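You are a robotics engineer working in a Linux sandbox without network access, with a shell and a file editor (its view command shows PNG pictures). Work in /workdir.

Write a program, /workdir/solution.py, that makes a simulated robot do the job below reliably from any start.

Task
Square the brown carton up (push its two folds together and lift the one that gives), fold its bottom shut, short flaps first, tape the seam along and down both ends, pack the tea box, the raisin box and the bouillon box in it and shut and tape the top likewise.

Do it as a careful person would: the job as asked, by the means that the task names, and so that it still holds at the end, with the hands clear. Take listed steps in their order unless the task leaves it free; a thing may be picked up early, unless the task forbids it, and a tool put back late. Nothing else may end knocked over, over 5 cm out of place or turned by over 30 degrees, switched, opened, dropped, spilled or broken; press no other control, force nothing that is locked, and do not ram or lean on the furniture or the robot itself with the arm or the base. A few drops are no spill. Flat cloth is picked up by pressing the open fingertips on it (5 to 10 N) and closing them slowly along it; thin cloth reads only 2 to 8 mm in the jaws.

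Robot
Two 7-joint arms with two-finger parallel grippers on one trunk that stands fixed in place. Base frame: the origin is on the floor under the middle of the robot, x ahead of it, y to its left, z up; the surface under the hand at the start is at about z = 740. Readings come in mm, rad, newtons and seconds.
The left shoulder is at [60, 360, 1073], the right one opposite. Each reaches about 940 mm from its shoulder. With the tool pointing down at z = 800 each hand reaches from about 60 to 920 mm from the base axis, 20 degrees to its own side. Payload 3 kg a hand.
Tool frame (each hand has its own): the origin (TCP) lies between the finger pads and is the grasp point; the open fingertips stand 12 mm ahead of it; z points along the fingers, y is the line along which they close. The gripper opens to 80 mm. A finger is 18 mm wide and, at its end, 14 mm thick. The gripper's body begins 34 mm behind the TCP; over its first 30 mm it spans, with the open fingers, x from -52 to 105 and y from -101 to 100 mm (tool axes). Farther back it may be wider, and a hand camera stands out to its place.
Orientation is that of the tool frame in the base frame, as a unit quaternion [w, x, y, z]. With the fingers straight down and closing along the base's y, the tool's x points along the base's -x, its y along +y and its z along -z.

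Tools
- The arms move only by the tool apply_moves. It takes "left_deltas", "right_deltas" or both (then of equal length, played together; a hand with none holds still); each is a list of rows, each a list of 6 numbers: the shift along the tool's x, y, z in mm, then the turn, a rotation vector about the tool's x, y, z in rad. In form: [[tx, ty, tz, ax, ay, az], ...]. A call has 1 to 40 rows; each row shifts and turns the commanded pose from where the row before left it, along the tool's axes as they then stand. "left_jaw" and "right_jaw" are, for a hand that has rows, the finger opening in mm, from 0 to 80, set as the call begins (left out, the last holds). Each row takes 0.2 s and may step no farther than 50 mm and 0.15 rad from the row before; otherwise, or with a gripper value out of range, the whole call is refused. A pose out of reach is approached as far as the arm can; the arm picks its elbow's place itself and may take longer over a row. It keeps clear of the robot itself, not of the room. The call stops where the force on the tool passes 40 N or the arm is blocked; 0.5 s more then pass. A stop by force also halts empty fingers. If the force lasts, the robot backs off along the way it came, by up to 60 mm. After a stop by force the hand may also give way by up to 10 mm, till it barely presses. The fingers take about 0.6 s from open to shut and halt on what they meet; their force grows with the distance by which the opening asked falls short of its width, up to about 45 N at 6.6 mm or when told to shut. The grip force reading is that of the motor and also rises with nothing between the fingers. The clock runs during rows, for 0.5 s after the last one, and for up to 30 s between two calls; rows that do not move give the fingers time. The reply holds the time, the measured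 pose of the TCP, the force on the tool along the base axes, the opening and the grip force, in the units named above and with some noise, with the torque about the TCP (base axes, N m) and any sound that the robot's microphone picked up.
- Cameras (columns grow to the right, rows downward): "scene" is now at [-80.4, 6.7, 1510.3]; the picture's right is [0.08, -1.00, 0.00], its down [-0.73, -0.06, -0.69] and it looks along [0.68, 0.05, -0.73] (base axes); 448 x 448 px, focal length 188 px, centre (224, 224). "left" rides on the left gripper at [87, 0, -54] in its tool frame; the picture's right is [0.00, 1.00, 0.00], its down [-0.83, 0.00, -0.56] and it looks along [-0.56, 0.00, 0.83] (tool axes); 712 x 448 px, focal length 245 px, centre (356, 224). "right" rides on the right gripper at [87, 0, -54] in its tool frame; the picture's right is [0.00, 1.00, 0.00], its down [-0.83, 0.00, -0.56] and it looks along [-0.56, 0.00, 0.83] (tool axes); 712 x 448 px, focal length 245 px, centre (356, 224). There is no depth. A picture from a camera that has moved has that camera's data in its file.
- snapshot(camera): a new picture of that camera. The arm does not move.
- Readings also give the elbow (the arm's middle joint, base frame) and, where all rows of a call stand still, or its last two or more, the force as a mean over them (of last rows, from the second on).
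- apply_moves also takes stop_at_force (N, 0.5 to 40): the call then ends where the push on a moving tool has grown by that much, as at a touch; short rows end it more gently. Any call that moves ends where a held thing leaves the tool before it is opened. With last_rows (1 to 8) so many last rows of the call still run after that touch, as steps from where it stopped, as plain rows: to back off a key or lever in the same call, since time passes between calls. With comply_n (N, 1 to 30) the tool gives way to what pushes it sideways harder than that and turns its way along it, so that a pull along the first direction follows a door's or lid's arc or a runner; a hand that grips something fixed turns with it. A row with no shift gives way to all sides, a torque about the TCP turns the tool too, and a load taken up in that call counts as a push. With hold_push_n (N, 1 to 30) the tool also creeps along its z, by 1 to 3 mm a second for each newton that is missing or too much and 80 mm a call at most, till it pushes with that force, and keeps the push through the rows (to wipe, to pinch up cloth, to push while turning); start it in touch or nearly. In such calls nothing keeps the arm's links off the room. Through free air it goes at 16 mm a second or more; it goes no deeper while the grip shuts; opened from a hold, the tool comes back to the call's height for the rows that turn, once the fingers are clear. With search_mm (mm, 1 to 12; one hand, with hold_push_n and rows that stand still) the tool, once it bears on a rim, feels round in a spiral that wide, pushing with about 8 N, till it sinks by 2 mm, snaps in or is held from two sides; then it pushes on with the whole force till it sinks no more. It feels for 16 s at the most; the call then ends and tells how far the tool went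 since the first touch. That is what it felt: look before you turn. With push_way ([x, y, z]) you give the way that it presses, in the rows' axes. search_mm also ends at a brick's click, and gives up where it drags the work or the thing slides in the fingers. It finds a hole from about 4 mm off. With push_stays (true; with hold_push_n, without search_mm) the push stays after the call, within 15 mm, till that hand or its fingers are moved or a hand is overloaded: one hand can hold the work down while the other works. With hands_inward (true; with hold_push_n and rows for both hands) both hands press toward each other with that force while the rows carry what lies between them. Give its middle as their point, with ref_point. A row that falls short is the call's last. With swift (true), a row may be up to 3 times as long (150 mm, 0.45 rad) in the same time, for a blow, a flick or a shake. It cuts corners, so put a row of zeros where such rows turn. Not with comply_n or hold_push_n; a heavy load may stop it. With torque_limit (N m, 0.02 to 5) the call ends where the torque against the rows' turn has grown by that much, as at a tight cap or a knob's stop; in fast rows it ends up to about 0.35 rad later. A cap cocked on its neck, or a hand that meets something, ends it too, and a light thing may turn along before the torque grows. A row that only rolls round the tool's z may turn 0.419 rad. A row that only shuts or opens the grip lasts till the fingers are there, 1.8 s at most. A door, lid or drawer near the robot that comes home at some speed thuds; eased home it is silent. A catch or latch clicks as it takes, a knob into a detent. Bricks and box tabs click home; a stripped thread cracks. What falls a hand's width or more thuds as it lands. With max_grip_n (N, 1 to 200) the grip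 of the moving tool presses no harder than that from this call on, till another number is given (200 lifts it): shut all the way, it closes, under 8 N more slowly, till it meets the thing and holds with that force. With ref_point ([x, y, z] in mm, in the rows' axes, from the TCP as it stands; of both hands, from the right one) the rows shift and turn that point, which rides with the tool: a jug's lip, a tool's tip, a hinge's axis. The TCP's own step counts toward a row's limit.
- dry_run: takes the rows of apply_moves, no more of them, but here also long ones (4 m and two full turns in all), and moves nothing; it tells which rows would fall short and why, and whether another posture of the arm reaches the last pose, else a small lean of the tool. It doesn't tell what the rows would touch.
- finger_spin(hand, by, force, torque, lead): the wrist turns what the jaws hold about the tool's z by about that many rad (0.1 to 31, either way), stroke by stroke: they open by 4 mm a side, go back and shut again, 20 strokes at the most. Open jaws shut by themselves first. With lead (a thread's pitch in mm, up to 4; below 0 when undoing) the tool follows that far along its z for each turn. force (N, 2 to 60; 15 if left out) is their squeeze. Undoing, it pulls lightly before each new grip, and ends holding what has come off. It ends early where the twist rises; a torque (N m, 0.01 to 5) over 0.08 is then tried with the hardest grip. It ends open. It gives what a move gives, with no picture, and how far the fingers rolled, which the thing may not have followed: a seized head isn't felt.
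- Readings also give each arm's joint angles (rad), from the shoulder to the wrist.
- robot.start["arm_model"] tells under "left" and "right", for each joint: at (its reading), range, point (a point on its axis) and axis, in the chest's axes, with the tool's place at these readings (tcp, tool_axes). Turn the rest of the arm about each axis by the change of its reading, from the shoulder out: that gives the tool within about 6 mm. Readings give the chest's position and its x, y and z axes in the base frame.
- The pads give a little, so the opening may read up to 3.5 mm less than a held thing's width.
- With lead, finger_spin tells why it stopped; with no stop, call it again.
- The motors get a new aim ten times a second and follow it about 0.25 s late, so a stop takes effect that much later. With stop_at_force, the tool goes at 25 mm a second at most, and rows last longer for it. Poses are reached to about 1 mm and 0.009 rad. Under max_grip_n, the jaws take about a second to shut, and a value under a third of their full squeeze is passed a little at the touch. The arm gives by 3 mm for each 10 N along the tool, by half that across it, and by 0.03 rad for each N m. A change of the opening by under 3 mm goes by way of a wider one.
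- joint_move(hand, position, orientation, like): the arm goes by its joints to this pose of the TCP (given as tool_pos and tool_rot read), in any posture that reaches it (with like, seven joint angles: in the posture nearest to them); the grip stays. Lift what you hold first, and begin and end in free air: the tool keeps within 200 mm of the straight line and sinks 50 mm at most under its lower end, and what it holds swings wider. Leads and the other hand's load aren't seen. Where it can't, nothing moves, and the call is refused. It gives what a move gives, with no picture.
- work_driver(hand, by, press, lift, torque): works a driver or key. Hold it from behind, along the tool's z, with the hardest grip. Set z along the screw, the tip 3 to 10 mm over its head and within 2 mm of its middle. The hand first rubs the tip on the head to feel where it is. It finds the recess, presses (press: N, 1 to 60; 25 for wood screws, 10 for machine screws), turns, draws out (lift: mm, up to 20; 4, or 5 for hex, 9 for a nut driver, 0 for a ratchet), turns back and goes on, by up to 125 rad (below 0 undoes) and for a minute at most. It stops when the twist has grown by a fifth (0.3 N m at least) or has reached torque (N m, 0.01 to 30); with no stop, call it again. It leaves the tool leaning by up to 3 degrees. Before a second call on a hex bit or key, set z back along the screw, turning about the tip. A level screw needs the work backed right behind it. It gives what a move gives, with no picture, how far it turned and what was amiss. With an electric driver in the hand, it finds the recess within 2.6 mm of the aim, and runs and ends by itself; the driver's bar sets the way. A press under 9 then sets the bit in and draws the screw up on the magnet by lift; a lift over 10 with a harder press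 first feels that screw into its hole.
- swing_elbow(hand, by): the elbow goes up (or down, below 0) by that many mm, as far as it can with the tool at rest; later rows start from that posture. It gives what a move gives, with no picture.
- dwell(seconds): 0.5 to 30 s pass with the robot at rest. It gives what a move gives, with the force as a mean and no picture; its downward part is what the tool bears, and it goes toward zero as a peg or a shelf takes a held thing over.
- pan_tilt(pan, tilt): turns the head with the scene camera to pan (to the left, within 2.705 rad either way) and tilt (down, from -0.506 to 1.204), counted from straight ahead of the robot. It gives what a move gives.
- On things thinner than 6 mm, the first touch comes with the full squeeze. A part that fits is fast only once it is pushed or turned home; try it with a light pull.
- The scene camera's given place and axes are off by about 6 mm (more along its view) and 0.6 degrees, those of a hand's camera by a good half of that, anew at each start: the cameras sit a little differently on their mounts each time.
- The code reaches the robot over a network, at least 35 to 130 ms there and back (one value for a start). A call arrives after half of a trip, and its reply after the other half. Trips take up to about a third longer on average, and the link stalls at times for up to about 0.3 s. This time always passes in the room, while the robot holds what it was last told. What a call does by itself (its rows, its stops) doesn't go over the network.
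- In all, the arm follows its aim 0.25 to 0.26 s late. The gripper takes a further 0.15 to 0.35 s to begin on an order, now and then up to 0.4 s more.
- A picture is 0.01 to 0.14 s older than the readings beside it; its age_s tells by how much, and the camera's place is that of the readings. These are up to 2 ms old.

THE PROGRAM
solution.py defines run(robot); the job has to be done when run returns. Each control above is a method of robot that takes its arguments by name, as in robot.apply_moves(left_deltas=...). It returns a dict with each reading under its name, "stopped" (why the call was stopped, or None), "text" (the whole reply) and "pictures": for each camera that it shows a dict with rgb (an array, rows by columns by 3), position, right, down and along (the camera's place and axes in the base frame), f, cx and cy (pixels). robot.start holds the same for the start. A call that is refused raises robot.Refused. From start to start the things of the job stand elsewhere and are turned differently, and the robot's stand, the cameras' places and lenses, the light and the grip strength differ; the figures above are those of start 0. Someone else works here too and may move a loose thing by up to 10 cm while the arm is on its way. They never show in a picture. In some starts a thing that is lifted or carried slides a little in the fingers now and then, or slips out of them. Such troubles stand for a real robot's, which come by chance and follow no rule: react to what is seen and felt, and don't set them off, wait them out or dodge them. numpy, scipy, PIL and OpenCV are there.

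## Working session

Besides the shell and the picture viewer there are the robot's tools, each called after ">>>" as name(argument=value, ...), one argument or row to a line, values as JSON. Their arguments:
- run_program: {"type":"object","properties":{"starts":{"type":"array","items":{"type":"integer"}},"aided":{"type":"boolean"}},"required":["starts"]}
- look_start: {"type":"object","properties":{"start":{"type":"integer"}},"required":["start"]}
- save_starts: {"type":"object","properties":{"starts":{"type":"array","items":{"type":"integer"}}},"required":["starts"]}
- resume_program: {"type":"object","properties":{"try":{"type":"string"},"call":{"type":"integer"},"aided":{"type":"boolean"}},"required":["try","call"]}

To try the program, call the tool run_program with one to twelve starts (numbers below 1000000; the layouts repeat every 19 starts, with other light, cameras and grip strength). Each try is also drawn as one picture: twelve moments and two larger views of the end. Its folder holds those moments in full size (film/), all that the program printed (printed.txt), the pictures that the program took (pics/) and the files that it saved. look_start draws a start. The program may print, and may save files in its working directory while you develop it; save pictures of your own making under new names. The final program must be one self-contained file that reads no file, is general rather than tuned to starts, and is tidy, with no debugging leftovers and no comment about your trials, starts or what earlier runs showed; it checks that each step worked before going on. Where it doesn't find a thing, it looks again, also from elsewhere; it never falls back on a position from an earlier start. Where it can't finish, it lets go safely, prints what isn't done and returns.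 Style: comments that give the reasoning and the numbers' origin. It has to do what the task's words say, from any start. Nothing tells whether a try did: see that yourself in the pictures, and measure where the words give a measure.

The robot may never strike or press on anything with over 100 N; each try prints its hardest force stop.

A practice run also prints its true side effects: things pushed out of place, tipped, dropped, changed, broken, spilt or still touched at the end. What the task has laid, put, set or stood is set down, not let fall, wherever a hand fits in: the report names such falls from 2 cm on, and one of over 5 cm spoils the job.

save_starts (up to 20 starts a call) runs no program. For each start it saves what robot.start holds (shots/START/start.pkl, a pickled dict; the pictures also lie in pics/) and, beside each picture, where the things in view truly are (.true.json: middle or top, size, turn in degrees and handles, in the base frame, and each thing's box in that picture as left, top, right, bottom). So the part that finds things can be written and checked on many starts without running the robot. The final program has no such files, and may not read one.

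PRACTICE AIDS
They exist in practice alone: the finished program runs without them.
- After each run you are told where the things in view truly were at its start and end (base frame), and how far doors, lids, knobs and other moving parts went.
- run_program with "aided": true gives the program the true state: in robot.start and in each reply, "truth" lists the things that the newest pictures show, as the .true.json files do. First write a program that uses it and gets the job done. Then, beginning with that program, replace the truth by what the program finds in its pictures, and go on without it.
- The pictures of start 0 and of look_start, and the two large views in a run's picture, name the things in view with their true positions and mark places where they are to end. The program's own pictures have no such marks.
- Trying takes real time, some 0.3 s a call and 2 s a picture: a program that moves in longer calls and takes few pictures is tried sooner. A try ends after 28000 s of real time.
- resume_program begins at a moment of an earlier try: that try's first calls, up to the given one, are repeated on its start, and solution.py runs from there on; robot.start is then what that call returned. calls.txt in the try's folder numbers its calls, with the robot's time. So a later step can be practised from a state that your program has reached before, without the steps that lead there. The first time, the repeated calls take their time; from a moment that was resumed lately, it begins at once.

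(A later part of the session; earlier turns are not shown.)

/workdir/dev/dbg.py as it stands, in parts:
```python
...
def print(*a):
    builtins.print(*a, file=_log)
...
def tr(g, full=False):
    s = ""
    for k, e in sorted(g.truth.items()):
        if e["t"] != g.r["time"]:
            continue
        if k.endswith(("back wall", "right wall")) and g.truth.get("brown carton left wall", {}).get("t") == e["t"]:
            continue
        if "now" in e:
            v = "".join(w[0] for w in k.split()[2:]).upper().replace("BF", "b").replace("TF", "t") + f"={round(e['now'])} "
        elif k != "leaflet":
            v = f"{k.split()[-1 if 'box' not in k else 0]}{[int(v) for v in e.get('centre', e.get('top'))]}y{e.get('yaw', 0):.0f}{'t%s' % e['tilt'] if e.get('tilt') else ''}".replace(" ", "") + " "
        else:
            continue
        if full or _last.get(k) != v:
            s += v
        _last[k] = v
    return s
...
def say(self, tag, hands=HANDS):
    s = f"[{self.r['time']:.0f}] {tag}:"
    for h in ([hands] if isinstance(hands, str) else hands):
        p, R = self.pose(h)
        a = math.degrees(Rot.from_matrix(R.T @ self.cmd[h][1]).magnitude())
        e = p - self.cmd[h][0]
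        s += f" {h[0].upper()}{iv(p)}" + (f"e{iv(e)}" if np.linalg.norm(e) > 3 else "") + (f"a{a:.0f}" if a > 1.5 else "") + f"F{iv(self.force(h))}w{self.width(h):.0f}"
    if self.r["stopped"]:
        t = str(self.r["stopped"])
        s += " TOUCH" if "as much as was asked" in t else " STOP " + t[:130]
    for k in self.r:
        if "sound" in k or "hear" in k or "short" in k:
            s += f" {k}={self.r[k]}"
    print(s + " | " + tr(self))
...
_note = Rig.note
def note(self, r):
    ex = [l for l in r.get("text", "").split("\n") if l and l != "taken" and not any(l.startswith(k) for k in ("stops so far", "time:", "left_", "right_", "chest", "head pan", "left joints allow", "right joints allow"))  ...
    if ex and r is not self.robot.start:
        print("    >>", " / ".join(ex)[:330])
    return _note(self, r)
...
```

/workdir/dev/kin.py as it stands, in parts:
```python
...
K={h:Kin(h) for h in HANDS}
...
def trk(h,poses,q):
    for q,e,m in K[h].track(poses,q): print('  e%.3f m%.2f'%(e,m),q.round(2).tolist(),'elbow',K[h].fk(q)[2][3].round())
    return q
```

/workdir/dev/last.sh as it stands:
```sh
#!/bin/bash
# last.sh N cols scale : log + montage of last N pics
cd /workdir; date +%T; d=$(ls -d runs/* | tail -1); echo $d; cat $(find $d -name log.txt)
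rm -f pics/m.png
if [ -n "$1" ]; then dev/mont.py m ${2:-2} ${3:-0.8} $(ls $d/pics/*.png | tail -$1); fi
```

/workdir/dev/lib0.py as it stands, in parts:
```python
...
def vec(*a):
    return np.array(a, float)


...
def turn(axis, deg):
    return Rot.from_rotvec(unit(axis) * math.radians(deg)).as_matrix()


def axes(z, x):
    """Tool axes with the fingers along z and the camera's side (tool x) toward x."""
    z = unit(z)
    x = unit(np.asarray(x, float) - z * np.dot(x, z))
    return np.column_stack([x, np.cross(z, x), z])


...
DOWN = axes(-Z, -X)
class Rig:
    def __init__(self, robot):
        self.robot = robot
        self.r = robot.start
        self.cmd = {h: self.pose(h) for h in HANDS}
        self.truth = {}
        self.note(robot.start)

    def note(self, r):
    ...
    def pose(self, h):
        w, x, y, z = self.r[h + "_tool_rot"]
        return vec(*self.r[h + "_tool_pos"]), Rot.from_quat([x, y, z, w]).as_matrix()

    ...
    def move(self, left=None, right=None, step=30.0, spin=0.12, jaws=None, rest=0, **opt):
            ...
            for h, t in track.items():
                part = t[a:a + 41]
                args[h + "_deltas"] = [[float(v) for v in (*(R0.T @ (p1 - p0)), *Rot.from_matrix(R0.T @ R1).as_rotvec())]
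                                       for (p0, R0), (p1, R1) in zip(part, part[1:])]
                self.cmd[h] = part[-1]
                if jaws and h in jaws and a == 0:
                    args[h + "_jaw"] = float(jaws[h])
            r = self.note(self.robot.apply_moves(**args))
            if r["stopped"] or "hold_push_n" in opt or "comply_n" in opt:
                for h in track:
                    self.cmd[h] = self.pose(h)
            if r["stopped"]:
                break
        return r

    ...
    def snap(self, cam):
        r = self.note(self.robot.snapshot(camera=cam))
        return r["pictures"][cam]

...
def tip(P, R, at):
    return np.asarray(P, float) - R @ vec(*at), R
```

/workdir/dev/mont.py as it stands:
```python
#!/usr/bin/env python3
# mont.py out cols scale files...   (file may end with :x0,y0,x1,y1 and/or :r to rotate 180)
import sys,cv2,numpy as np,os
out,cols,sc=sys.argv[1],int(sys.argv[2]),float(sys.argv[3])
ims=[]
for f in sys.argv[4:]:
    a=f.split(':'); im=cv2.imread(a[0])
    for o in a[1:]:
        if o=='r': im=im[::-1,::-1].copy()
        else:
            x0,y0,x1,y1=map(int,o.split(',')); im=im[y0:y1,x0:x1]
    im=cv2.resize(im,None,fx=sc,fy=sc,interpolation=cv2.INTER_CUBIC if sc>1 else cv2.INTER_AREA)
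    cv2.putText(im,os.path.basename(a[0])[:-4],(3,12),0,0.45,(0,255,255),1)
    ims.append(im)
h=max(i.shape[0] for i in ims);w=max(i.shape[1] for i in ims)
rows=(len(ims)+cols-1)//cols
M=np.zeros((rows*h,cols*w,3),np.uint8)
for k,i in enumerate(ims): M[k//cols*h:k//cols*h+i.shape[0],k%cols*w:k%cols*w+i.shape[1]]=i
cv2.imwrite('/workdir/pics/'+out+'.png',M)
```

View /workdir/start0/pics/000_scene.png

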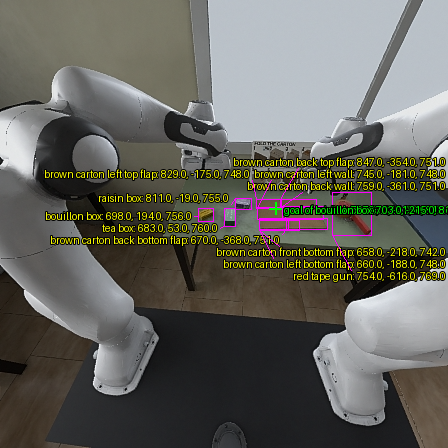

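```bash
cd /workdir; ls runs/010_start13 runs/010_start13/*/ ; cat runs/010_start13/calls.txt | cut -c1-150; cat shots/13/pics/*scene*.true.json | head -150
```

```text
runs/010_start13:
calls.txt
film
film.png
log.txt
pics
printed.txt
solution.py

runs/010_start13/film/:
00_0s.png
01_6s.png
02_13s.png
03_13s.png
04_19s.png
05_24s.png
06_27s.png
07_33s.png
08_48s.png
09_48s.png
10_79s.png
11_79s.png

runs/010_start13/pics/:
000_left.json
000_left.png
000_right.json
000_right.png
000_scene.json
000_scene.png
018_scene.json
018_scene.png
1 3.5 s apply_moves
2 6.0 s apply_moves
3 8.0 s apply_moves
4 10.8 s apply_moves
5 12.6 s apply_moves
6 14.6 s apply_moves
7 16.7 s apply_moves
8 18.8 s apply_moves
9 20.8 s apply_moves
10 22.4 s apply_moves
11 24.0 s apply_moves
12 25.6 s apply_moves
13 26.9 s apply_moves
14 27.0 s snapshot
15 28.6 s apply_moves
16 30.2 s apply_moves
17 31.9 s apply_moves
18 33.5 s apply_moves
19 35.0 s apply_moves
20 37.6 s dwell
21 48.2 s dwell
22 78.9 s dwell
{"time_s": 0.0, "things": [{"name": "brown carton", "centre": [720.0, -45.0, 742.0], "size": [210.0, 101.0, 4.0], "yaw": -90.0, "tilt": 0, "foot_top_z": [740.0, 743.0]}, {"name": "tea box", "centre": [642.0, 246.0, 760.0], "size": [105.0, 56.0, 40.0], "yaw": -97.0, "tilt": 0, "foot_top_z": [740.0, 780.0], "box": [196, 229, 221, 248]}, {"name": "brown carton inside", "top": [675.0, -45.0, 818.0], "size": [198.0, 138.0], "yaw": -90.0}, {"name": "raisin box", "centre": [784.0, 206.0, 755.0], "size": [85.0, 54.0, 30.0], "yaw": -105.0, "tilt": 0, "foot_top_z": [740.0, 770.0], "box": [213, 214, 233, 229]}, {"name": "bouillon box", "centre": [813.0, 333.0, 756.0], "size": [75.0, 45.0, 32.0], "yaw": -7.0, "tilt": 0, "foot_top_z": [740.0, 772.0], "box": [194, 207, 208, 222]}, {"name": "brown carton back bottom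 flap", "centre": [631.0, -195.0, 751.0], "handles": [[601.0, -229.0, 751.0]], "moves": "turns", "axis": [0.0, -1.0, 0.0], "pivot": [669.0, -195.0, 751.0], "now": 0.0, "shut_open": [90.0, 0.0], "box": [280, 246, 329, 267]}, {"name": "brown carton back wall", "centre": [720.0, -195.0, 751.0], "moves": "turns", "axis": [-1.0, 0.0, 0.0], "pivot": [720.0, -300.0, 749.0], "now": 178.0, "shut_open": [90.0, 0.0], "box": [279, 232, 327, 254]}, {"name": "brown carton front bottom flap", "centre": [631.0, -45.0, 742.0], "handles": [[601.0, -11.0, 742.0]], "moves": "turns", "axis": [0.0, 1.0, 0.0], "pivot": [669.0, -45.0, 742.0], "now": 0.0, "shut_open": [90.0, 0.0], "box": [246, 248, 292, 263]}, {"name": "brown carton left bottom flap", "centre": [635.0, -15.0, 748.0], "handles": [[605.0, -39.0, 749.0]], "moves": "turns", "axis": [0.0, -1.0, 0.03], "pivot": [673.0, -15.0, 748.0], "now": 0.0, "shut_open": [90.0, 0.0], "box": [246, 242, 279, 258]}, {"name": "brown carton left wall", "centre": [720.0, -15.0, 748.0], "moves": "turns", "axis": [-1.0, 0.0, 0.0], "pivot": [720.0, -90.0, 749.0], "now": 2.0, "shut_open": [90.0, 0.0], "box": [248, 229, 280, 246]}, {"name": "brown carton back top flap", "centre": [809.0, -195.0, 751.0], "handles": [[839.0, -195.0, 751.0]], "moves": "turns", "axis": [0.0, 1.0, 0.0], "pivot": [771.0, -195.0, 751.0], "now": 0.0, "shut_open": [90.0, 0.0], "box": [281, 222, 324, 238]}, {"name": "brown carton front top flap", "centre": [809.0, -45.0, 742.0], "handles": [[839.0, -45.0, 742.0]], "moves": "turns", "axis": [0.0, -1.0, 0.0], "pivot": [771.0, -45.0, 742.0], "now": 0.0, "shut_open": [90.0, 0.0]}, {"name": "brown carton left top flap", "centre": [805.0, -15.0, 748.0], "handles": [[835.0, -15.0, 748.0]], "moves": "turns", "axis": [0.0, 1.0, -0.03], "pivot":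 [767.0, -15.0, 748.0], "now": 0.0, "shut_open": [90.0, 0.0], "box": [251, 219, 280, 232]}, {"name": "red tape gun", "centre": [754.0, -466.0, 769.0], "size": [307.0, 125.0, 58.0], "yaw": 10.0, "tilt": 0, "foot_top_z": [740.0, 798.0], "handles": [[665.0, -499.0, 769.0]], "box": [344, 218, 387, 273]}]}
```

```bash
cd /workdir/dev; cat > /tmp/k.py <<'E'
from kin import *
for h,s in (('left',1),('right',-1)):
  print(K[h].rng.round(2).tolist())
  for beta in (35,50):
    print(h,beta)
    R=lambda psi: turn(Y,psi)@turn(X,-s*beta)@axes(-Z,s*Y)
    q=[0.295, 0.183, 0.059, 1.885, -0.012, 1.073, 0.36] if s>0 else [0.035, 0.061, -0.003, 2.147, 0.0, 0.932, 0.033]
    trk(h,[([720,-66+s*150,900],axes(-Z,s*Y)),([720,-66+s*110,818],R(-55)),([700,-66+s*110,900],R(-10)),([680,-66+s*110,866],R(35))],q)
E
PYTHONPATH=. python3 /tmp/k.py; cat ../runs/010_start13/log.txt
```

```text
[6] down: L(720,82,753)F(0,0,1)w60 R(718,-317,760)F(-1,0,0)w60 STOP stopped in row 8 (left hand): the force on the tool passed its limit at 40 N (the readings are from after the stop); the commanded | bouillon[813,333,756]y-7 carton[720,-45,742]y-90 Bb=0 Bt=0 BW=178 Fb=0 Ft=0 inside[675,-45,818]y-90 Lb=0 Lt=0 LW=2 raisin[784,206,755]y-105 gun[754,-466,769]y10 tea[642,246,760]y-97 
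[8] in: L(722,69,753)e(2,10,2)F(-1,17,7)w60 R(720,-308,759)e(0,-10,-1)F(0,-15,2)w60 | carton[721,-46,742]y-90 inside[677,-45,819]y-90 
[11] lift: L(722,69,753)e(2,10,2)F(-2,18,7)w60 R(720,-307,776)e(0,-11,0)F(0,-17,0)w60 | carton[721,-46,746]y-90t3 inside[677,-42,823]y-90 
[13] th20: L(722,70,753)e(2,6,3)F(0,10,5)w60 R(720,-296,808)e(0,-7,1)F(-1,-11,2)w60 | carton[721,-45,742]y-90 BW=159 inside[676,-45,819]y-90 LW=21 
[15] th35: L(722,71,753)e(2,4,2)F(-2,8,4)w60 R(720,-279,842)e(0,-4,-1)F(0,-6,2)w60 | BW=144 inside[676,-46,819]y-90 LW=36 
[17] th50: L(721,71,754)F(1,3,0)w60 R(720,-252,872)F(-1,-2,1)w60 | carton[720,-46,743]y-90t1 BW=129 inside[675,-47,820]y-90 LW=51 
[19] th65: L(720,72,754)F(1,2,-2)w60 R(721,-219,894)F(0,-3,3)w60 | carton[721,-47,744]y-90t1 BW=114 inside[676,-48,820]y-90 LW=66 
[21] th80: L(721,76,757)e(1,4,1)F(-1,10,1)w60 R(721,-183,907)e(1,-4,1)F(0,-8,6)w60 | carton[721,-54,742]y-90 BW=98 inside[677,-54,818]y-90 LW=82 
[22] th90: L(720,73,756)F(0,3,-2)w60 R(720,-155,908)F(0,-3,0)w60 | carton[720,-85,745]y-90 BW=76 inside[676,-84,822]y-90 LW=104 
[24] th100: L(721,78,766)F(-1,4,-1)w60 R(721,-127,904)F(-1,-3,1)w60 | carton[720,-81,756]y-90t4 BW=62 inside[676,-86,833]y-90 LW=118 
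[26] th110: L(721,86,774)F(0,1,-1)w60 R(721,-100,900)F(0,0,2)w60 | carton[720,-64,757]y-90t8 BW=58 inside[676,-75,832]y-90 LW=122 
[27] th115: L(721,90,779)F(0,1,-1)w60 R(720,-89,895)F(0,-1,4)w60 | carton[720,-64,756]y-90t8 BW=54 inside[675,-74,832]y-90 LW=126 
[29] th105: L(721,91,779)F(0,0,0)w60 R(721,-114,904)F(-2,1,6)w60 | carton[721,-66,742]y-90 BW=71 inside[677,-66,819]y-90 LW=109 Rb=0 Rt=0 RW=109 
[30] th95: L(721,91,779)F(0,0,0)w60 R(720,-142,911)e(0,0,3)F(-1,1,7)w60 | BW=82 inside[677,-66,818]y-90 LW=98 RW=98 
[32] th85: L(721,91,779)F(-1,0,1)w60 R(720,-168,912)e(0,1,5)F(2,-1,10)w60 | BW=91 inside[676,-66,818]y-90 LW=89 RW=89 
[34] th75: L(721,91,779)F(0,1,0)w60 R(721,-194,909)e(1,1,6)F(-4,-3,14)w60 | BW=101 inside[676,-66,819]y-90 LW=79 RW=79 
[35] off: L(718,121,879)F(-1,1,1)w60 R(718,-255,964)F(0,0,-1)w60 | BW=111 inside[676,-66,818]y-90 LW=69 RW=69 
[38] w: L(719,122,879)F(-1,1,0)w60 R(718,-255,964)F(0,0,0)w60 | 
[48] w: L(719,122,879)F(0,0,0)w60 R(718,-255,964)F(0,0,0)w60 | 
[79] w: L(719,122,879)F(0,0,-1)w60 R(718,-255,964)F(0,0,0)w60 | Traceback (most recent call last):
  File "/tmp/k.py", line 1, in <module>
    from kin import *
  File "/workdir/dev/kin.py", line 2, in <module>
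    from lib0 import *
  File "/workdir/dev/lib0.py", line 3, in <module>
    import cv2
ModuleNotFoundError: No module named 'cv2'
```

```bash
cd /workdir/dev; echo $PYTHONPATH; which -a python python3; cp /tmp/k.py k.py; python3 k.py
```

```text
/bin/python
/bin/python3
[[-2.86, 2.86], [-1.73, 1.73], [-2.86, 2.86], [0.1, 3.04], [-2.86, 2.86], [-0.58, 3.12], [-3.65, 2.08]]
left 35
  e0.000 m1.01 [0.2, 0.72, 0.25, 1.49, -0.2, 0.97, -1.07] elbow [ 318.  287. 1259.]
  e0.090 m0.00 [-0.05, 1.08, 0.48, 1.83, -0.36, -0.58, -1.53] elbow [ 375.  339. 1158.]
  e0.000 m0.08 [-0.41, 0.87, 0.9, 1.83, -0.19, 0.38, -1.28] elbow [ 338.  409. 1238.]
  e0.000 m0.59 [-0.26, 1.14, 0.85, 1.28, 0.02, 1.27, -1.05] elbow [ 376.  380. 1155.]
left 50
  e0.000 m1.01 [0.2, 0.72, 0.25, 1.49, -0.2, 0.97, -1.07] elbow [ 318.  287. 1259.]
  e0.000 m0.24 [-0.53, 1.48, 0.98, 1.8, -0.67, -0.33, -1.89] elbow [ 370.  461. 1055.]
  e0.000 m0.33 [-0.61, 1.14, 1.12, 1.84, -0.24, 0.36, -1.43] elbow [ 350.  471. 1173.]
  e0.000 m0.48 [-0.47, 1.25, 1.04, 1.46, 0.02, 1.05, -1.08] elbow [ 372.  437. 1133.]
[[-2.86, 2.86], [-1.73, 1.73], [-2.86, 2.86], [0.1, 3.04], [-2.86, 2.86], [-0.58, 3.12], [-3.65, 2.08]]
right 35
  e0.000 m0.91 [0.03, 0.59, 0.21, 1.7, -0.15, 0.87, -1.26] elbow [ 302. -335. 1291.]
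  e0.000 m0.05 [-0.62, 1.2, 0.82, 2.02, -0.42, -0.52, -1.94] elbow [ 352. -493. 1135.]
  e0.000 m0.18 [-0.69, 0.79, 0.95, 1.97, -0.03, 0.45, -1.57] elbow [ 303. -472. 1261.]
  e0.000 m0.70 [-0.45, 1.03, 0.78, 1.41, 0.06, 1.34, -1.21] elbow [ 356. -440. 1186.]
right 50
  e0.000 m0.91 [0.03, 0.59, 0.21, 1.7, -0.15, 0.87, -1.26] elbow [ 302. -335. 1291.]
  e0.000 m0.17 [-0.92, 1.56, 1.13, 2.01, -0.31, -0.14, -2.46] elbow [ 310. -567. 1042.]
  e0.000 m0.30 [-0.82, 0.97, 1.08, 1.95, 0.13, 0.49, -1.82] elbow [ 306. -518. 1219.]
  e0.000 m0.66 [-0.59, 1.07, 0.87, 1.54, 0.21, 1.2, -1.3] elbow [ 346. -477. 1178.]
```

```bash
cd /workdir/dev; cat > e9.py <<'E'

def run(robot):
    g = Rig(robot); g.snap('scene')
    E=(-9,0,12)
    def both(C,half,psi):
        return {h:tip(C+s*half*Y,turn(Y,psi)@turn(X,-s*45)@axes(-Z,s*Y),E) for h,s in (('left',1),('right',-1))}
    C=vec(721,-94,818)
    g.move(**both(C+110*Z,190,-20),jaws={'left':50,'right':50})
    g.move(**both(C,150,-40),step=20); g.say('pre')
    g.move(**both(C,120,-40),step=8); g.say('near')
    g.move(**both(C,110,-40),step=3); g.say('touch')
    g.move(**both(C,103,-40),step=3); g.say('sq'); g.snap('scene')
    for f in (0,15,30,45,60,75,90):
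        t=math.radians(f)
        g.move(**both(vec(721-f*.3,-94,748+125.5*math.sin(t)+78.5*math.cos(t)),103,f-40),step=8,spin=0.07); g.say(f'f{f}')
    C=vec(694,-94,865)
    g.move(**both(C,103,50),step=3); g.say('down'); g.snap('scene')
    g.move(**both(C,130,50),step=4); g.say('rel')
    g.move(**both(C+50*Z,200,0)); g.snap('scene'); g.say('off'); g.snap('left')
    print(g.truth['brown carton'],g.truth['brown carton left bottom flap'])
E
cat lib0.py dbg.py e9.py > ../solution.py
```

```text
(no output)
```

>>> resume_program(
  try="010_start13",
  call=19,
  aided=true,
)

```text
start 13: the program ran to its end; ended at 60 s after 20 calls; force stops 0; side effects: none; picture: runs/017_start13/film.png
truly, at the start (base frame, mm): brown carton middle [720.0, -45.0, 742.0], turned -90.0 degrees; tea box middle [642.0, 246.0, 760.0], turned -97.0 degrees; brown carton inside top [675.0, -45.0, 818.0], turned -90.0 degrees; raisin box middle [784.0, 206.0, 755.0], turned -105.0 degrees; bouillon box middle [813.0, 333.0, 756.0], turned -7.0 degrees; brown carton back bottom flap middle [631.0, -195.0, 751.0], turned to 0.0 degrees (shut 90.0, open 0.0); brown carton back wall middle [720.0, -195.0, 751.0], turned to 178.0 degrees (shut 90.0, open 0.0); brown carton front bottom flap middle [631.0, -45.0, 742.0], turned to 0.0 degrees (shut 90.0, open 0.0); brown carton left bottom flap middle [635.0, -15.0, 748.0], turned to 0.0 degrees (shut 90.0, open 0.0); brown carton left wall middle [720.0, -15.0, 748.0], turned to 2.0 degrees (shut 90.0, open 0.0); brown carton back top flap middle [809.0, -195.0, 751.0], turned to 0.0 degrees (shut 90.0, open 0.0); brown carton front top flap middle [809.0, -45.0, 742.0], turned to 0.0 degrees (shut 90.0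, open 0.0); brown carton left top flap middle [805.0, -15.0, 748.0], turned to 0.0 degrees (shut 90.0, open 0.0); red tape gun middle [754.0, -466.0, 769.0], turned 10.0 degrees
truly, at the end (base frame, mm): brown carton middle [619.0, -91.0, 866.0], turned -88.0 degrees; tea box middle [642.0, 246.0, 760.0], turned -97.0 degrees; raisin box middle [784.0, 206.0, 755.0], turned -105.0 degrees; bouillon box middle [813.0, 333.0, 756.0], turned -7.0 degrees; brown carton right bottom flap middle [699.0, -201.0, 951.0], turned to -0.0 degrees (shut 90.0, open 0.0); brown carton left bottom flap middle [692.0, 12.0, 951.0], turned to 0.0 degrees (shut 90.0, open 0.0); brown carton right wall middle [699.0, -201.0, 866.0], turned to 85.5 degrees (shut 90.0, open 0.0); brown carton left wall middle [692.0, 12.0, 866.0], turned to 85.5 degrees (shut 90.0, open 0.0); brown carton right top flap middle [699.0, -201.0, 782.0], turned to 0.0 degrees (shut 90.0, open 0.0); brown carton left top flap middle [692.0, 12.0, 782.0], turned to 0.0 degrees (shut 90.0, open 0.0); red tape gun middle [754.0, -466.0, 769.0], turned 10.0 degrees; brown carton back bottom flap middle [773.0, -97.0, 955.0], turned to 0.0 degrees (shut 90.0, open 0.0); brown carton front bottom flap middle [619.0, -91.0, 955.0], turned to 0.2 degrees (shut 90.0, open 0.0); brown carton back wall middle [773.0, -97.0, 866.0], turned to 94.5 degrees (shut 90.0, open 0.0); brown carton back top flap middle [772.0, -97.0, 778.0], turned to 0.9 degrees (shut 90.0, open 0.0); brown carton front top flap middle [619.0, -91.0, 778.0], turned to 0.4 degrees (shut 90.0, open 0.0)
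truly, parts that move: brown carton back bottom flap turns from 90 (shut) to 0 (open) degrees: 0 at the start, 0 to 0 on the way, 0 at the end; brown carton back wall turns from 90 (shut) to 0 (open) degrees: 178 at the start, 91.5 to 178 on the way, 94.5 at the end; brown carton front bottom flap turns from 90 (shut) to 0 (open) degrees: 0 at the start, 0 to 0.2 on the way, 0.2 at the end; brown carton left bottom flap turns from 90 (shut) to 0 (open) degrees: 0 at the start, 0 to 0 on the way, 0 at the end; brown carton left wall turns from 90 (shut) to 0 (open) degrees: 2 at the start, 2 to 88.5 on the way, 85.5 at the end; brown carton back top flap turns from 90 (shut) to 0 (open) degrees: 0 at the start, 0 to 1.4 on the way, 0.9 at the end; brown carton front top flap turns from 90 (shut) to 0 (open) degrees: 0 at the start, 0 to 0.4 on the way, 0.4 at the end; brown carton left top flap turns from 90 (shut) to 0 (open) degrees: 0 at the start, 0 to 0 on the way, 0 at the end
```

```bash
cd /workdir; dev/last.sh 4 2 0.8
```

```text
16:13:14
runs/017_start13
[40] pre: L(722,70,819)F(0,0,0)w50 R(720,-258,820)F(0,0,-1)w50 | bouillon[813,333,756]y-7 carton[721,-66,742]y-90 Bb=0 Bt=0 Fb=0 Ft=0 Lb=0 Lt=0 LW=69 Rb=0 Rt=0 raisin[784,206,755]y-105 gun[754,-466,769]y10 tea[642,246,760]y-97 
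[42] near: L(722,40,820)F(-1,2,0)w50 R(720,-229,818)F(0,-1,0)w50 | carton[721,-67,742]y-90 LW=70 
[43] touch: L(722,34,821)e(2,3,1)F(0,5,5)w49 R(722,-221,819)e(3,-2,-1)F(0,-4,1)w50 | carton[722,-77,742]y-89 LW=78 
[44] sq: L(723,31,822)e(4,7,2)F(-2,13,6)w50 R(722,-217,820)e(3,-5,0)F(1,-9,3)w50 | carton[723,-89,742]y-89 LW=87 
[46] f0: L(723,29,826)e(3,5,-2)F(-1,10,-1)w50 R(722,-218,826)e(3,-6,-2)F(1,-9,0)w50 | carton[723,-93,747]y-89 LW=88 
[47] f15: L(719,28,857)e(3,4,-2)F(-1,12,0)w50 R(718,-219,857)e(3,-7,-1)F(0,-12,0)w50 | carton[699,-94,780]y-89t15 inside[676,-93,866]y-89 
[48] f30: L(715,29,879)e(3,5,-2)F(-2,10,-1)w50 R(715,-218,879)e(4,-6,-2)F(0,-10,0)w50 | carton[676,-92,810]y-89t30 inside[676,-92,899]y-89 
[50] f45: L(712,29,892)e(4,6,-2)F(0,11,0)w50 R(711,-217,892)e(4,-5,-2)F(0,-11,-1)w50 | carton[656,-92,836]y-89t45 inside[679,-92,921]y-89 
[51] f60: L(707,30,897)e(3,6,-1)F(-2,8,-1)w50 R(706,-217,896)e(3,-5,-2)F(0,-9,-1)w50 | carton[638,-91,857]y-89t60 inside[683,-92,933]y-89 
[53] f75: L(703,29,890)e(3,5,-1)F(0,9,0)w50 R(703,-217,888)e(3,-5,-3)F(1,-9,-1)w50 | carton[627,-91,869]y-89t75 inside[690,-91,931]y-89 LW=87 
[54] f90: L(699,29,872)e(3,6,-2)F(0,11,-1)w50 R(698,-217,873)e(2,-5,-2)F(0,-10,-1)w50 | carton[619,-92,873]y-89t91 inside[697,-92,916]y-89 LW=88 
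[56] down: L(700,30,866)e(4,6,-1)F(-1,12,2)w50 R(699,-217,868)e(4,-5,1)F(0,-10,7)w50 | carton[620,-92,867]y-89t90 Bt=1 inside[697,-91,911]y-89 
[58] rel: L(697,50,865)F(0,0,0)w50 R(698,-239,865)F(0,0,-1)w50 | carton[619,-91,866]y-88t90 LW=86 
[60] off: L(696,122,916)F(0,0,0)w50 R(696,-309,914)e(2,0,-3)F(1,0,0)w50 | 
{'name': 'brown carton', 'centre': [619.0, -91.0, 866.0], 'size': [210.0, 101.0, 4.0], 'yaw': -88.0, 'tilt': 90, 'foot_top_z': [816.0, 917.0], 't': 60.1} {'name': 'brown carton left bottom flap', 'centre': [692.0, 12.0, 951.0], 'handles': [[716.0, 11.0, 981.0]], 'moves': 'turns', 'axis': [1.0, -0.04, 0.0], 'pivot': [692.0, 12.0, 913.0], 'now': 0.0, 'shut_open': [90.0, 0.0], 't': 60.1}
```

```bash
cd /workdir/dev; cat > c1.py <<'E'

def flat(deg): return vec(math.cos(math.radians(deg)),math.sin(math.radians(deg)),0)
def leaning(out,lean):
    t=math.radians(lean); return axes(-math.cos(t)*Z-math.sin(t)*out,out)
def pair(C,n,s,z,lean,at):
    return {h:tip(vec(C[0],C[1],z)+k*s*n,leaning(k*n,lean),at) for h,k in (('left',1),('right',-1))}
def chain(ps): return {h:[p[h] for p in ps] for h in ps[0]}
def cframe(g):
    T=g.truth; a=T['brown carton']; u=flat(a['yaw']); 
    L,R=vec(*T['brown carton left wall']['centre']),vec(*T['brown carton right wall']['centre'])
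    return (L+R)/2,u
def fold_pose(C,n,a,zh,phi,r,lean):
    t=math.radians(phi); b=math.radians(lean)
    if phi<-lean:
        return pair(C,n,a-75*math.sin(t)+2*math.cos(t),zh+75*math.cos(t)+2*math.sin(t),lean,(-9,0,12-(75-r)))
    return pair(C,n,a-r*math.sin(t)+2*math.cos(t),zh+r*math.cos(t)+2*math.sin(t),lean,(-9 if phi<90-lean else 9,0,12))
def flare_pose(C,n,a,zh,phi,r,lean=10):
    t=math.radians(phi)
    return pair(C,n,a+r*math.sin(t)-2*math.cos(t),zh+r*math.cos(t)+2*math.sin(t),lean,(9,0,12))
E
cat > e10.py <<'E'

def run(robot):
    g = Rig(robot); g.snap('scene')
    E=(-9,0,12)
    C=vec(696,-94,866)
    g.move(**chain([pair(C,flat(92),s,866,40,E) for s in (160,120)]),step=20)
    g.move(**pair(C,flat(92),103,866,40,E),step=4); g.say('sq')
    C=vec(680,-94,866)
    g.move(**chain([pair(C,flat(a),103,874,40,E) for a in (92,100,110,120,128,135)]+[pair(C,flat(135),103,866,40,E)]),step=10,spin=0.07); g.say('turned')
    g.move(**chain([pair(C,flat(135),s,z,l,E) for s,z,l in ((120,866,40),(160,866,40),(170,1030,10))]),step=15); g.snap('scene'); g.say('rel')
    n=flat(45)
    g.move(**chain([pair(C,flat(a),s,1030,10,E) for a,s in ((110,130),(90,110),(65,90),(45,60))])); g.say('over')
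    g.move(**chain([pair(C,n,58,z,10,(9,0,12)) for z in (1020,967)]),step=15); g.snap('scene'); g.say('inside')
    for ph in (30,60,90):
        g.move(**chain([flare_pose(C,n,76.5,917,p,50) for p in range(ph-30,ph+1,10)]),step=6); g.say(f'fl{ph}')
        g.move(**chain([flare_pose(C,n,76.5,917,p,50) for p in range(ph,-1,-10)]),step=10); g.say(f'back')
    g.move(**chain([pair(C,flat(a),s,1030,10,E) for a,s in ((45,60),(65,80),(90,80),(110,80),(135,150))])); g.snap('scene'); g.say('over')
    n=flat(135)
    g.move(**chain([fold_pose(C,n,106.5,913,p,50,30) for p in (-25,)]),step=15); g.snap('scene'); g.say('outside')
    for ph in (60,90,110,125):
        g.move(**chain([fold_pose(C,n,106.5,913,p,np.interp(p,[60,125],[50,32]),30) for p in range(0,ph+1,5)]),step=6); g.say(f'f{ph}')
        g.move(**chain([fold_pose(C,n,106.5,913,p,np.interp(p,[60,125],[50,32]),30) for p in range(ph,-1,-15)]),step=15); g.say(f'back')
    g.move(**chain([pair(C,flat(a),s,1030,25,E) for a,s in ((135,150),(110,150),(90,150),(65,150),(45,180))])); g.snap('scene'); g.snap('left'); g.say('over')
E
cat lib0.py dbg.py c1.py e10.py > ../solution.py
```

```text
(no output)
```

>>> resume_program(
  try="017_start13",
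  call=20,
  aided=true,
)

```text
start 13: the program ran to its end; ended at 106 s after 30 calls; force stops 1, the hardest at 47 N; side effects: none; picture: runs/018_start13/film.png
truly, at the start (base frame, mm): brown carton middle [720.0, -45.0, 742.0], turned -90.0 degrees; tea box middle [642.0, 246.0, 760.0], turned -97.0 degrees; brown carton inside top [675.0, -45.0, 818.0], turned -90.0 degrees; raisin box middle [784.0, 206.0, 755.0], turned -105.0 degrees; bouillon box middle [813.0, 333.0, 756.0], turned -7.0 degrees; brown carton back bottom flap middle [631.0, -195.0, 751.0], turned to 0.0 degrees (shut 90.0, open 0.0); brown carton back wall middle [720.0, -195.0, 751.0], turned to 178.0 degrees (shut 90.0, open 0.0); brown carton front bottom flap middle [631.0, -45.0, 742.0], turned to 0.0 degrees (shut 90.0, open 0.0); brown carton left bottom flap middle [635.0, -15.0, 748.0], turned to 0.0 degrees (shut 90.0, open 0.0); brown carton left wall middle [720.0, -15.0, 748.0], turned to 2.0 degrees (shut 90.0, open 0.0); brown carton back top flap middle [809.0, -195.0, 751.0], turned to 0.0 degrees (shut 90.0, open 0.0); brown carton front top flap middle [809.0, -45.0, 742.0], turned to 0.0 degrees (shut 90.0, open 0.0); brown carton left top flap middle [805.0, -15.0, 748.0], turned to 0.0 degrees (shut 90.0, open 0.0); red tape gun middle [754.0, -466.0, 769.0], turned 10.0 degrees
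truly, at the end (base frame, mm): brown carton middle [742.0, 13.0, 742.0], turned -146.0 degrees; tea box middle [642.0, 246.0, 760.0], turned -97.0 degrees; raisin box middle [785.0, 216.0, 755.0], turned -98.0 degrees; bouillon box middle [813.0, 333.0, 756.0], turned -7.0 degrees; brown carton back bottom flap middle [615.0, 34.0, 866.0], turned to -4.1 degrees (shut 90.0, open 0.0); brown carton back top flap middle [714.0, -111.0, 874.0], turned to -16.3 degrees (shut 90.0, open 0.0); brown carton back wall middle [665.0, -39.0, 863.0], turned to 128.2 degrees (shut 90.0, open 0.0); brown carton right bottom flap middle [567.0, -2.0, 801.0], turned to -0.4 degrees (shut 90.0, open 0.0); brown carton right wall middle [615.0, -73.0, 802.0], turned to 51.8 degrees (shut 90.0, open 0.0); brown carton right top flap middle [663.0, -143.0, 802.0], turned to 1.2 degrees (shut 90.0, open 0.0); brown carton left top flap middle [839.0, -23.0, 804.0], turned to -0.8 degrees (shut 90.0, open 0.0); brown carton left bottom flap middle [744.0, 117.0, 804.0], turned to 0.2 degrees (shut 90.0, open 0.0); brown carton front top flap middle [791.0, -61.0, 742.0], turned to 1.0 degrees (shut 90.0, open 0.0); brown carton left wall middle [791.0, 47.0, 804.0], turned to 51.8 degrees (shut 90.0, open 0.0); brown carton front bottom flap middle [692.0, 86.0, 742.0], turned to 1.1 degrees (shut 90.0, open 0.0); red tape gun middle [754.0, -466.0, 769.0], turned 10.0 degrees
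truly, parts that move: brown carton back bottom flap turns from 90 (shut) to 0 (open) degrees: 0 at the start, -12.1 to 1 on the way, -4.1 at the end; brown carton back wall turns from 90 (shut) to 0 (open) degrees: 178 at the start, 110.3 to 178 on the way, 128.2 at the end; brown carton front bottom flap turns from 90 (shut) to 0 (open) degrees: 0 at the start, -0.1 to 1.1 on the way, 1.1 at the end; brown carton left bottom flap turns from 90 (shut) to 0 (open) degrees: 0 at the start, 0 to 1.3 on the way, 0.2 at the end; brown carton left wall turns from 90 (shut) to 0 (open) degrees: 2 at the start, 2 to 69.7 on the way, 51.8 at the end; brown carton back top flap turns from 90 (shut) to 0 (open) degrees: 0 at the start, -32.7 to 0 on the way, -16.3 at the end; brown carton front top flap turns from 90 (shut) to 0 (open) degrees: 0 at the start, 0 to 2.6 on the way, 1 at the end; brown carton left top flap turns from 90 (shut) to 0 (open) degrees: 0 at the start, -0.9 to 0 on the way, -0.8 at the end
```

```bash
cd /workdir; dev/last.sh 4 2 0.8
```

```text
16:15:50
runs/018_start13
[40] sq: L(694,24,869)F(0,1,0)w60 R(701,-210,868)F(0,-1,0)w60 | bouillon[813,333,756]y-7 carton[722,-53,756]y-88t8 Bb=0 Bt=0 Fb=0 Ft=0 Lb=1 Lt=0 LW=62 Rb=0 Rt=0 raisin[784,206,755]y-105 gun[754,-466,769]y10 tea[642,246,760]y-97 
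    >> right hand out of reach, approached as far as the arm can: row 14 (row 14: the arm is stretched; short by 3.0 mm and 0.017 rad)
[44] turned: L(599,-11,879)e(2,0,9)F(-1,0,-1)w60 R(763,-179,876)e(0,-2,6)a2F(1,-1,-1)w60 | carton[663,-34,752]y-46t6 inside[626,-59,829]y-46 LW=59 
    >> right hand out of reach, approached as far as the arm can: row 1 (row 1: the arm is stretched; short by 6.0 mm and 0.0 rad)
[44] rel: L(593,-5,879)e(41,-39,-162)a30F(0,0,-1)w60 R(765,-182,877)e(-43,40,-164)a30F(0,0,1)w60 | carton[659,-31,742]y-47 inside[627,-62,818]y-47 LW=66 
[48] over: L(754,-64,968)e(24,-20,-72)a30F(0,0,1)w60 R(604,-114,966)e(-26,30,-75)a30F(0,-1,-1)w60 | carton[757,-36,742]y-136 Bb=1 Ft=1 inside[727,-4,819]y-136 LW=61 Rb=1 
[51] inside: L(763,-102,915)e(47,-44,-65)a30F(0,0,0)w60 R(599,-81,914)e(-44,49,-66)a30F(-1,0,1)w60 | 
[53] fl30: L(792,-74,912)e(47,-46,-62)a30F(0,-1,1)w60 R(565,-106,910)e(-50,54,-64)a30F(0,0,0)w60 | carton[760,-34,742]y-136 inside[730,-2,818]y-136 
[55] back: L(773,-88,916)e(45,-42,-64)a30F(0,-1,0)w60 R(587,-92,914)e(-45,49,-66)a30F(0,0,1)w60 | LW=60 
[58] fl60: L(812,-66,896)e(52,-51,-61)a30F(0,-1,0)w60 R(547,-114,893)e(-54,60,-64)a30F(-1,0,0)w60 | carton[795,-11,742]y-136 inside[763,21,818]y-136 LW=50 
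[60] back: L(773,-89,916)e(45,-43,-65)a30F(0,0,1)w60 R(585,-92,914)e(-47,50,-67)a30F(0,0,0)w60 | 
[63] fl90: L(826,-70,874)e(61,-61,-59)a30F(0,-1,1)w60 R(533,-110,873)e(-63,68,-60)a30F(0,0,0)w60 | carton[821,1,742]y-133 inside[788,31,818]y-133 LW=38 raisin[784,209,755]y-104 
[66] back: L(773,-90,917)e(45,-44,-63)a30F(0,0,1)w60 R(587,-92,914)e(-45,49,-67)a30F(0,0,0)w60 | LW=44 
[70] over: L(608,-19,888)e(42,-39,-153)a30F(1,0,-1)w60 R(752,-170,886)e(-42,38,-155)a30F(-1,-1,1)w60 | 
    >> left hand out of reach, approached as far as the arm can: row 5 (row 5: joint 6 at its end (1 is at the shoulder); short by 12.0 mm and 0.052 rad)
[72] outside: L(633,-45,848)e(54,-52,-115)a24F(-1,0,0)w60 R(721,-136,839)e(-60,59,-125)a27F(0,-1,1)w60 | carton[821,7,742]y-135 inside[789,39,818]y-135 LW=31 raisin[785,215,755]y-99 
    >> stopped in row 18 (left hand): the force on the tool passed its limit at 47 N (the readings are from after the stop) (hand on the other arm); the commanded pose is now the measured one
[76] f60: L(670,-80,861)F(-6,6,-1)w60 R(692,-111,861)F(6,-8,1)w60 STOP stopped in row 18 (left hand): the force on the tool passed its limit at 47 N (the readings are from after the stop) (hand on the  | carton[831,20,747]y-144t4 Bb=-12 Bt=-33 Fb=1 Ft=3 inside[808,51,827]y-144 Lb=0 Lt=-1 LW=26 Rb=0 Rt=1 raisin[785,216,755]y-98 
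[79] back: L(594,-9,971)F(0,0,0)w60 R(764,-177,966)e(-3,4,-3)F(1,0,1)w60 | carton[742,13,742]y-146 Bb=-4 Bt=-16 Ft=1 inside[717,50,818]y-146 LW=52 
[84] f90: L(637,-51,931)F(-1,-1,-1)w60 R(722,-135,929)e(-3,4,-1)F(0,0,0)w60 | 
[86] back: L(595,-8,970)F(-1,-1,0)w60 R(763,-178,966)e(-3,2,-3)F(0,0,0)w60 | 
[92] f110: L(633,-46,919)e(2,-2,1)F(0,0,0)w60 R(727,-139,915)e(-3,5,-2)F(0,-1,0)w60 | 
[95] back: L(598,-14,969)e(1,-3,0)F(0,0,0)w60 R(761,-173,967)e(-3,4,-1)F(-1,1,0)w60 | 
[101] f125: L(627,-40,911)F(0,-1,0)w60 R(732,-145,910)e(-2,3,-1)F(-1,0,0)w60 | 
[104] back: L(596,-14,970)e(0,-3,1)F(0,0,0)w60 R(761,-175,967)e(-2,2,-2)F(0,0,0)w60 | 
    >> right hand out of reach, approached as far as the arm can: row 2 (row 2: the arm is stretched; short by 10.0 mm and 0.0 rad)
[106] over: L(576,10,1018)e(-241,-33,-19)a90F(1,0,0)w60 R(776,-193,1005)e(232,38,-32)a90F(0,0,0)w60 | 
```

```bash
cd /workdir/dev; tail -1 ../runs/017_start13/calls.txt
python3 - <<'E'
s=open('lib0.py').read()
s=s.replace('''            if r["stopped"] or "hold_push_n" in opt or "comply_n" in opt:
                for h in track:
                    self.cmd[h] = self.pose(h)
''','''            short = "out of reach" in r["text"]
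            if r["stopped"] or short or "hold_push_n" in opt or "comply_n" in opt:
                for h in track:
                    self.cmd[h] = self.pose(h)
            if (short or r["stopped"]) and "stop_at_force" not in opt and self.strict:
                self.say("ABORT")
                raise RuntimeError("abort")
''').replace("        self.truth = {}\n","        self.truth = {}\n        self.strict = True\n")
open('lib0.py','w').write(s)
s=open('last.sh').read().replace('cat $(find','tail -1 $d/calls.txt; cat $(find')
open('last.sh','w').write(s)
s=open('dbg.py').read()
s=s.replace('''s = f"[{self.r['time']:.0f}] {tag}:"''','''s = f"[{self.r['time']:.0f}#{self.n}] {tag}:"''').replace("def note(self, r):\n","Rig.n = -1\ndef note(self, r):\n    self.n += 1\n").replace('elif k != "leaflet":','elif k not in ("leaflet", "brown carton inside"):')
open('dbg.py','w').write(s)
E
cat >> c1.py <<'E'
SIDES=(('left',1),('right',-1))
def long_pair(C,s,z,side,lean=25,dy=25):
    # left hand: far flap; right hand: near flap. side=+1: finger outside the flap, -1: inside
    return {h:tip(vec(C[0]+k*(s+side*14),C[1]+k*dy,z),leaning(k*Y,lean),(9,0,12)) for h,k in SIDES}
def long_at(C,zh,phi,r,side,**k):
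    t=math.radians(phi); return long_pair(C,76.5-r*math.sin(t)+side*2*math.cos(t),zh+r*math.cos(t)+side*2*math.sin(t),side,**k)
def short_pair(C,s,z,lean,edge=-1,dx=30):
    return {h:tip(vec(C[0]+dx,C[1]+k*s,z),turn(X,-k*lean)@DOWN,(0,k*14*edge,12)) for h,k in SIDES}
def short_at(C,zh,phi,r,lean):
    t=math.radians(phi); return short_pair(C,106.5-r*math.sin(t)+2*math.cos(t),zh+r*math.cos(t)+2*math.sin(t),lean,-1 if phi<90-lean else 1)
E
cat > e10.py <<'E'

def run(robot):
    g = Rig(robot); g.snap('scene')
    C=vec(696,-94,866)
    g.move(**pair(C,Y,180,1030,25,(0,0,12)),jaws={'left':0,'right':0},max_grip_n=200)
    g.move(**chain([long_pair(C,60,z,-1) for z in (1030,967)]),step=20); g.snap('scene'); g.say('inside')
    for ph in (30,50):
        g.move(**chain([long_at(C,917,-p,50,-1) for p in range(0,ph+1,10)]),step=6); g.say(f'fl{ph}')
        g.move(**long_pair(C,60,967,-1),step=15); g.say(f'back')
    g.move(**chain([long_pair(C,60,1040,-1),pair(C,Y,170,1040,25,(0,0,12)),short_pair(C,135,1030,30),short_pair(C,125,965,30)])); g.snap('scene'); g.say('outside')
    for ph in (45,90,110):
        rr=lambda p:np.interp(p,[60,125],[52,36])
        g.move(**chain([short_at(C,913,p,rr(p),30) for p in range(0,ph+1,5)]),step=8); g.say(f'f{ph}')
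        g.move(**chain([short_at(C,913,p,rr(p),30) for p in range(ph,-1,-15)]),step=20); g.say(f'back')
    g.move(**chain([short_pair(C,135,1030,30),pair(C,Y,170,1040,25,(0,0,12))])); g.snap('scene'); g.snap('left'); g.say('over')
    g.move(**chain([long_pair(C,140,1040,1),long_pair(C,140,960,1)])); g.say('outside')
    g.move(**chain([long_at(C,917,p,50,1) for p in range(-10,91,5)]),step=8); g.say('shut'); g.snap('left')
    g.move(**chain([long_at(C,917,p,50,1) for p in range(90,-1,-15)]),step=15); g.say('back'); g.snap('left')
E
cat lib0.py dbg.py c1.py e10.py > ../solution.py
```

```text
39 60.3 s snapshot
```

>>> resume_program(
  try="017_start13",
  call=39,
  aided=true,
)

```text
start 13: the program crashed; ended at 72 s after 7 calls; force stops 0; side effects: carton back bottom is still touched; carton front bottom is still touched; picture: runs/019_start13/film.png
truly, at the start (base frame, mm): brown carton middle [720.0, -45.0, 742.0], turned -90.0 degrees; tea box middle [642.0, 246.0, 760.0], turned -97.0 degrees; brown carton inside top [675.0, -45.0, 818.0], turned -90.0 degrees; raisin box middle [784.0, 206.0, 755.0], turned -105.0 degrees; bouillon box middle [813.0, 333.0, 756.0], turned -7.0 degrees; brown carton back bottom flap middle [631.0, -195.0, 751.0], turned to 0.0 degrees (shut 90.0, open 0.0); brown carton back wall middle [720.0, -195.0, 751.0], turned to 178.0 degrees (shut 90.0, open 0.0); brown carton front bottom flap middle [631.0, -45.0, 742.0], turned to 0.0 degrees (shut 90.0, open 0.0); brown carton left bottom flap middle [635.0, -15.0, 748.0], turned to 0.0 degrees (shut 90.0, open 0.0); brown carton left wall middle [720.0, -15.0, 748.0], turned to 2.0 degrees (shut 90.0, open 0.0); brown carton back top flap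 middle [809.0, -195.0, 751.0], turned to 0.0 degrees (shut 90.0, open 0.0); brown carton front top flap middle [809.0, -45.0, 742.0], turned to 0.0 degrees (shut 90.0, open 0.0); brown carton left top flap middle [805.0, -15.0, 748.0], turned to 0.0 degrees (shut 90.0, open 0.0); red tape gun middle [754.0, -466.0, 769.0], turned 10.0 degrees
truly, at the end (base frame, mm): brown carton middle [619.0, -85.0, 866.0], turned -98.0 degrees; tea box middle [642.0, 246.0, 760.0], turned -97.0 degrees; brown carton inside top [695.0, -96.0, 911.0], turned -98.0 degrees; raisin box middle [784.0, 206.0, 755.0], turned -105.0 degrees; brown carton back bottom flap middle [787.0, -107.0, 952.0], turned to -24.1 degrees (shut 90.0, open 0.0); brown carton front bottom flap middle [603.0, -82.0, 951.0], turned to -26.1 degrees (shut 90.0, open 0.0); brown carton left bottom flap middle [711.0, 11.0, 951.0], turned to 0.0 degrees (shut 90.0, open 0.0); brown carton back wall middle [772.0, -104.0, 866.0], turned to 89.1 degrees (shut 90.0, open 0.0); brown carton right bottom flap middle [680.0, -200.0, 951.0], turned to -0.0 degrees (shut 90.0, open 0.0); brown carton left wall middle [711.0, 11.0, 866.0], turned to 90.9 degrees (shut 90.0, open 0.0); brown carton right wall middle [680.0, -200.0, 866.0], turned to 90.9 degrees (shut 90.0, open 0.0); brown carton back top flap middle [771.0, -104.0, 778.0], turned to 0.6 degrees (shut 90.0, open 0.0); brown carton front top flap middle [620.0, -85.0, 778.0], turned to 0.5 degrees (shut 90.0, open 0.0); brown carton left top flap middle [711.0, 11.0, 781.0], turned to 0.0 degrees (shut 90.0, open 0.0); leaflet middle [1079.0, -120.0, 873.0], turned -90.0 degrees; red tape gun middle [754.0, -466.0, 769.0], turned 10.0 degrees
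truly, parts that move: brown carton back bottom flap turns from 90 (shut) to 0 (open) degrees: 0 at the start, -24.1 to 0 on the way, -24.1 at the end; brown carton back wall turns from 90 (shut) to 0 (open) degrees: 178 at the start, 85.1 to 178 on the way, 89.1 at the end; brown carton front bottom flap turns from 90 (shut) to 0 (open) degrees: 0 at the start, -26.1 to 0.2 on the way, -26.1 at the end; brown carton left bottom flap turns from 90 (shut) to 0 (open) degrees: 0 at the start, 0 to 0 on the way, 0 at the end; brown carton left wall turns from 90 (shut) to 0 (open) degrees: 2 at the start, 2 to 94.9 on the way, 90.9 at the end; brown carton back top flap turns from 90 (shut) to 0 (open) degrees: 0 at the start, 0 to 1.4 on the way, 0.6 at the end; brown carton front top flap turns from 90 (shut) to 0 (open) degrees: 0 at the start, 0 to 0.5 on the way, 0.5 at the end; brown carton left top flap turns from 90 (shut) to 0 (open) degrees: 0 at the start, 0 to 0 on the way, 0 at the end
Traceback (most recent call last):
  File "solution.py", line 240, in run
    g.move(**chain([long_at(C,917,-p,50,-1) for p in range(0,ph+1,10)]),step=6); g.say(f'fl{ph}')
    ~~~~~~^^^^^^^^^^^^^^^^^^^^^^^^^^^^^^^^^^^^^^^^^^^^^^^^^^^^^^^^^^^^^^^^^^^^^
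  File "solution.py", line 102, in move
    raise RuntimeError("abort")
RuntimeError: abort
```

```bash
cd /workdir; dev/last.sh 4 2 0.8
```

```text
16:17:25
runs/019_start13
46 72.0 s apply_moves
[65#4] inside: L(742,-74,982)F(0,0,0)w0 R(652,-114,982)F(0,0,0)w0 | bouillon[813,333,756]y-7 carton[619,-91,866]y-88t90 Bb=0 Bt=1 Fb=0 Ft=0 Lb=0 Lt=0 LW=86 Rb=0 Rt=0 raisin[784,206,755]y-105 tea[642,246,760]y-97 
[68#5] fl30: L(780,-73,978)e(-2,-1,2)F(-5,-1,5)w0 R(613,-116,980)e(3,0,4)F(6,3,6)w0 | carton[618,-91,866]y-97t90 Bb=-22 Fb=-19 LW=95 
[69#6] back: L(739,-73,981)e(-3,-1,-1)F(0,-1,1)w0 R(651,-115,984)F(0,0,0)w0 | carton[619,-82,866]y-94t90 Bb=-7 Fb=-5 LW=85 
    >> left hand out of reach, approached as far as the arm can: row 11 (row 11: the arm is stretched; short by 4.0 mm and 0.0 rad)
[72#7] ABORT: L(783,-74,977)F(-4,-2,7)w0 R(605,-115,978)F(5,0,7)w0 | carton[619,-85,866]y-98t90 Bb=-24 Fb=-26 LW=91 
```

```bash
cd /workdir/dev; python3 - <<'E'
s=open('e10.py').read()
s=s.replace('''    C=vec(696,-94,866)
''','''    C=vec(696,-94,866); E=(-9,0,12)
    g.move(**chain([pair(C,Y,s,866,40,E) for s in (160,120)]),step=20)
    g.move(**pair(C,Y,104,866,40,E),step=4); g.say('sq')
    C2=vec(645,0,866)
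    g.move(**chain([pair(C,Y,104,876,40,E),pair(C2,Y,104,876,40,E),pair(C2,Y,104,866,40,E)]),step=10); g.say('moved')
    C=C2
    g.move(**chain([pair(C,Y,s,866,40,E) for s in (108,112,120,160)]),step=20); g.say('rel')
''')
open('e10.py','w').write(s)
E
cat lib0.py dbg.py c1.py e10.py > ../solution.py
```

```text
(no output)
```

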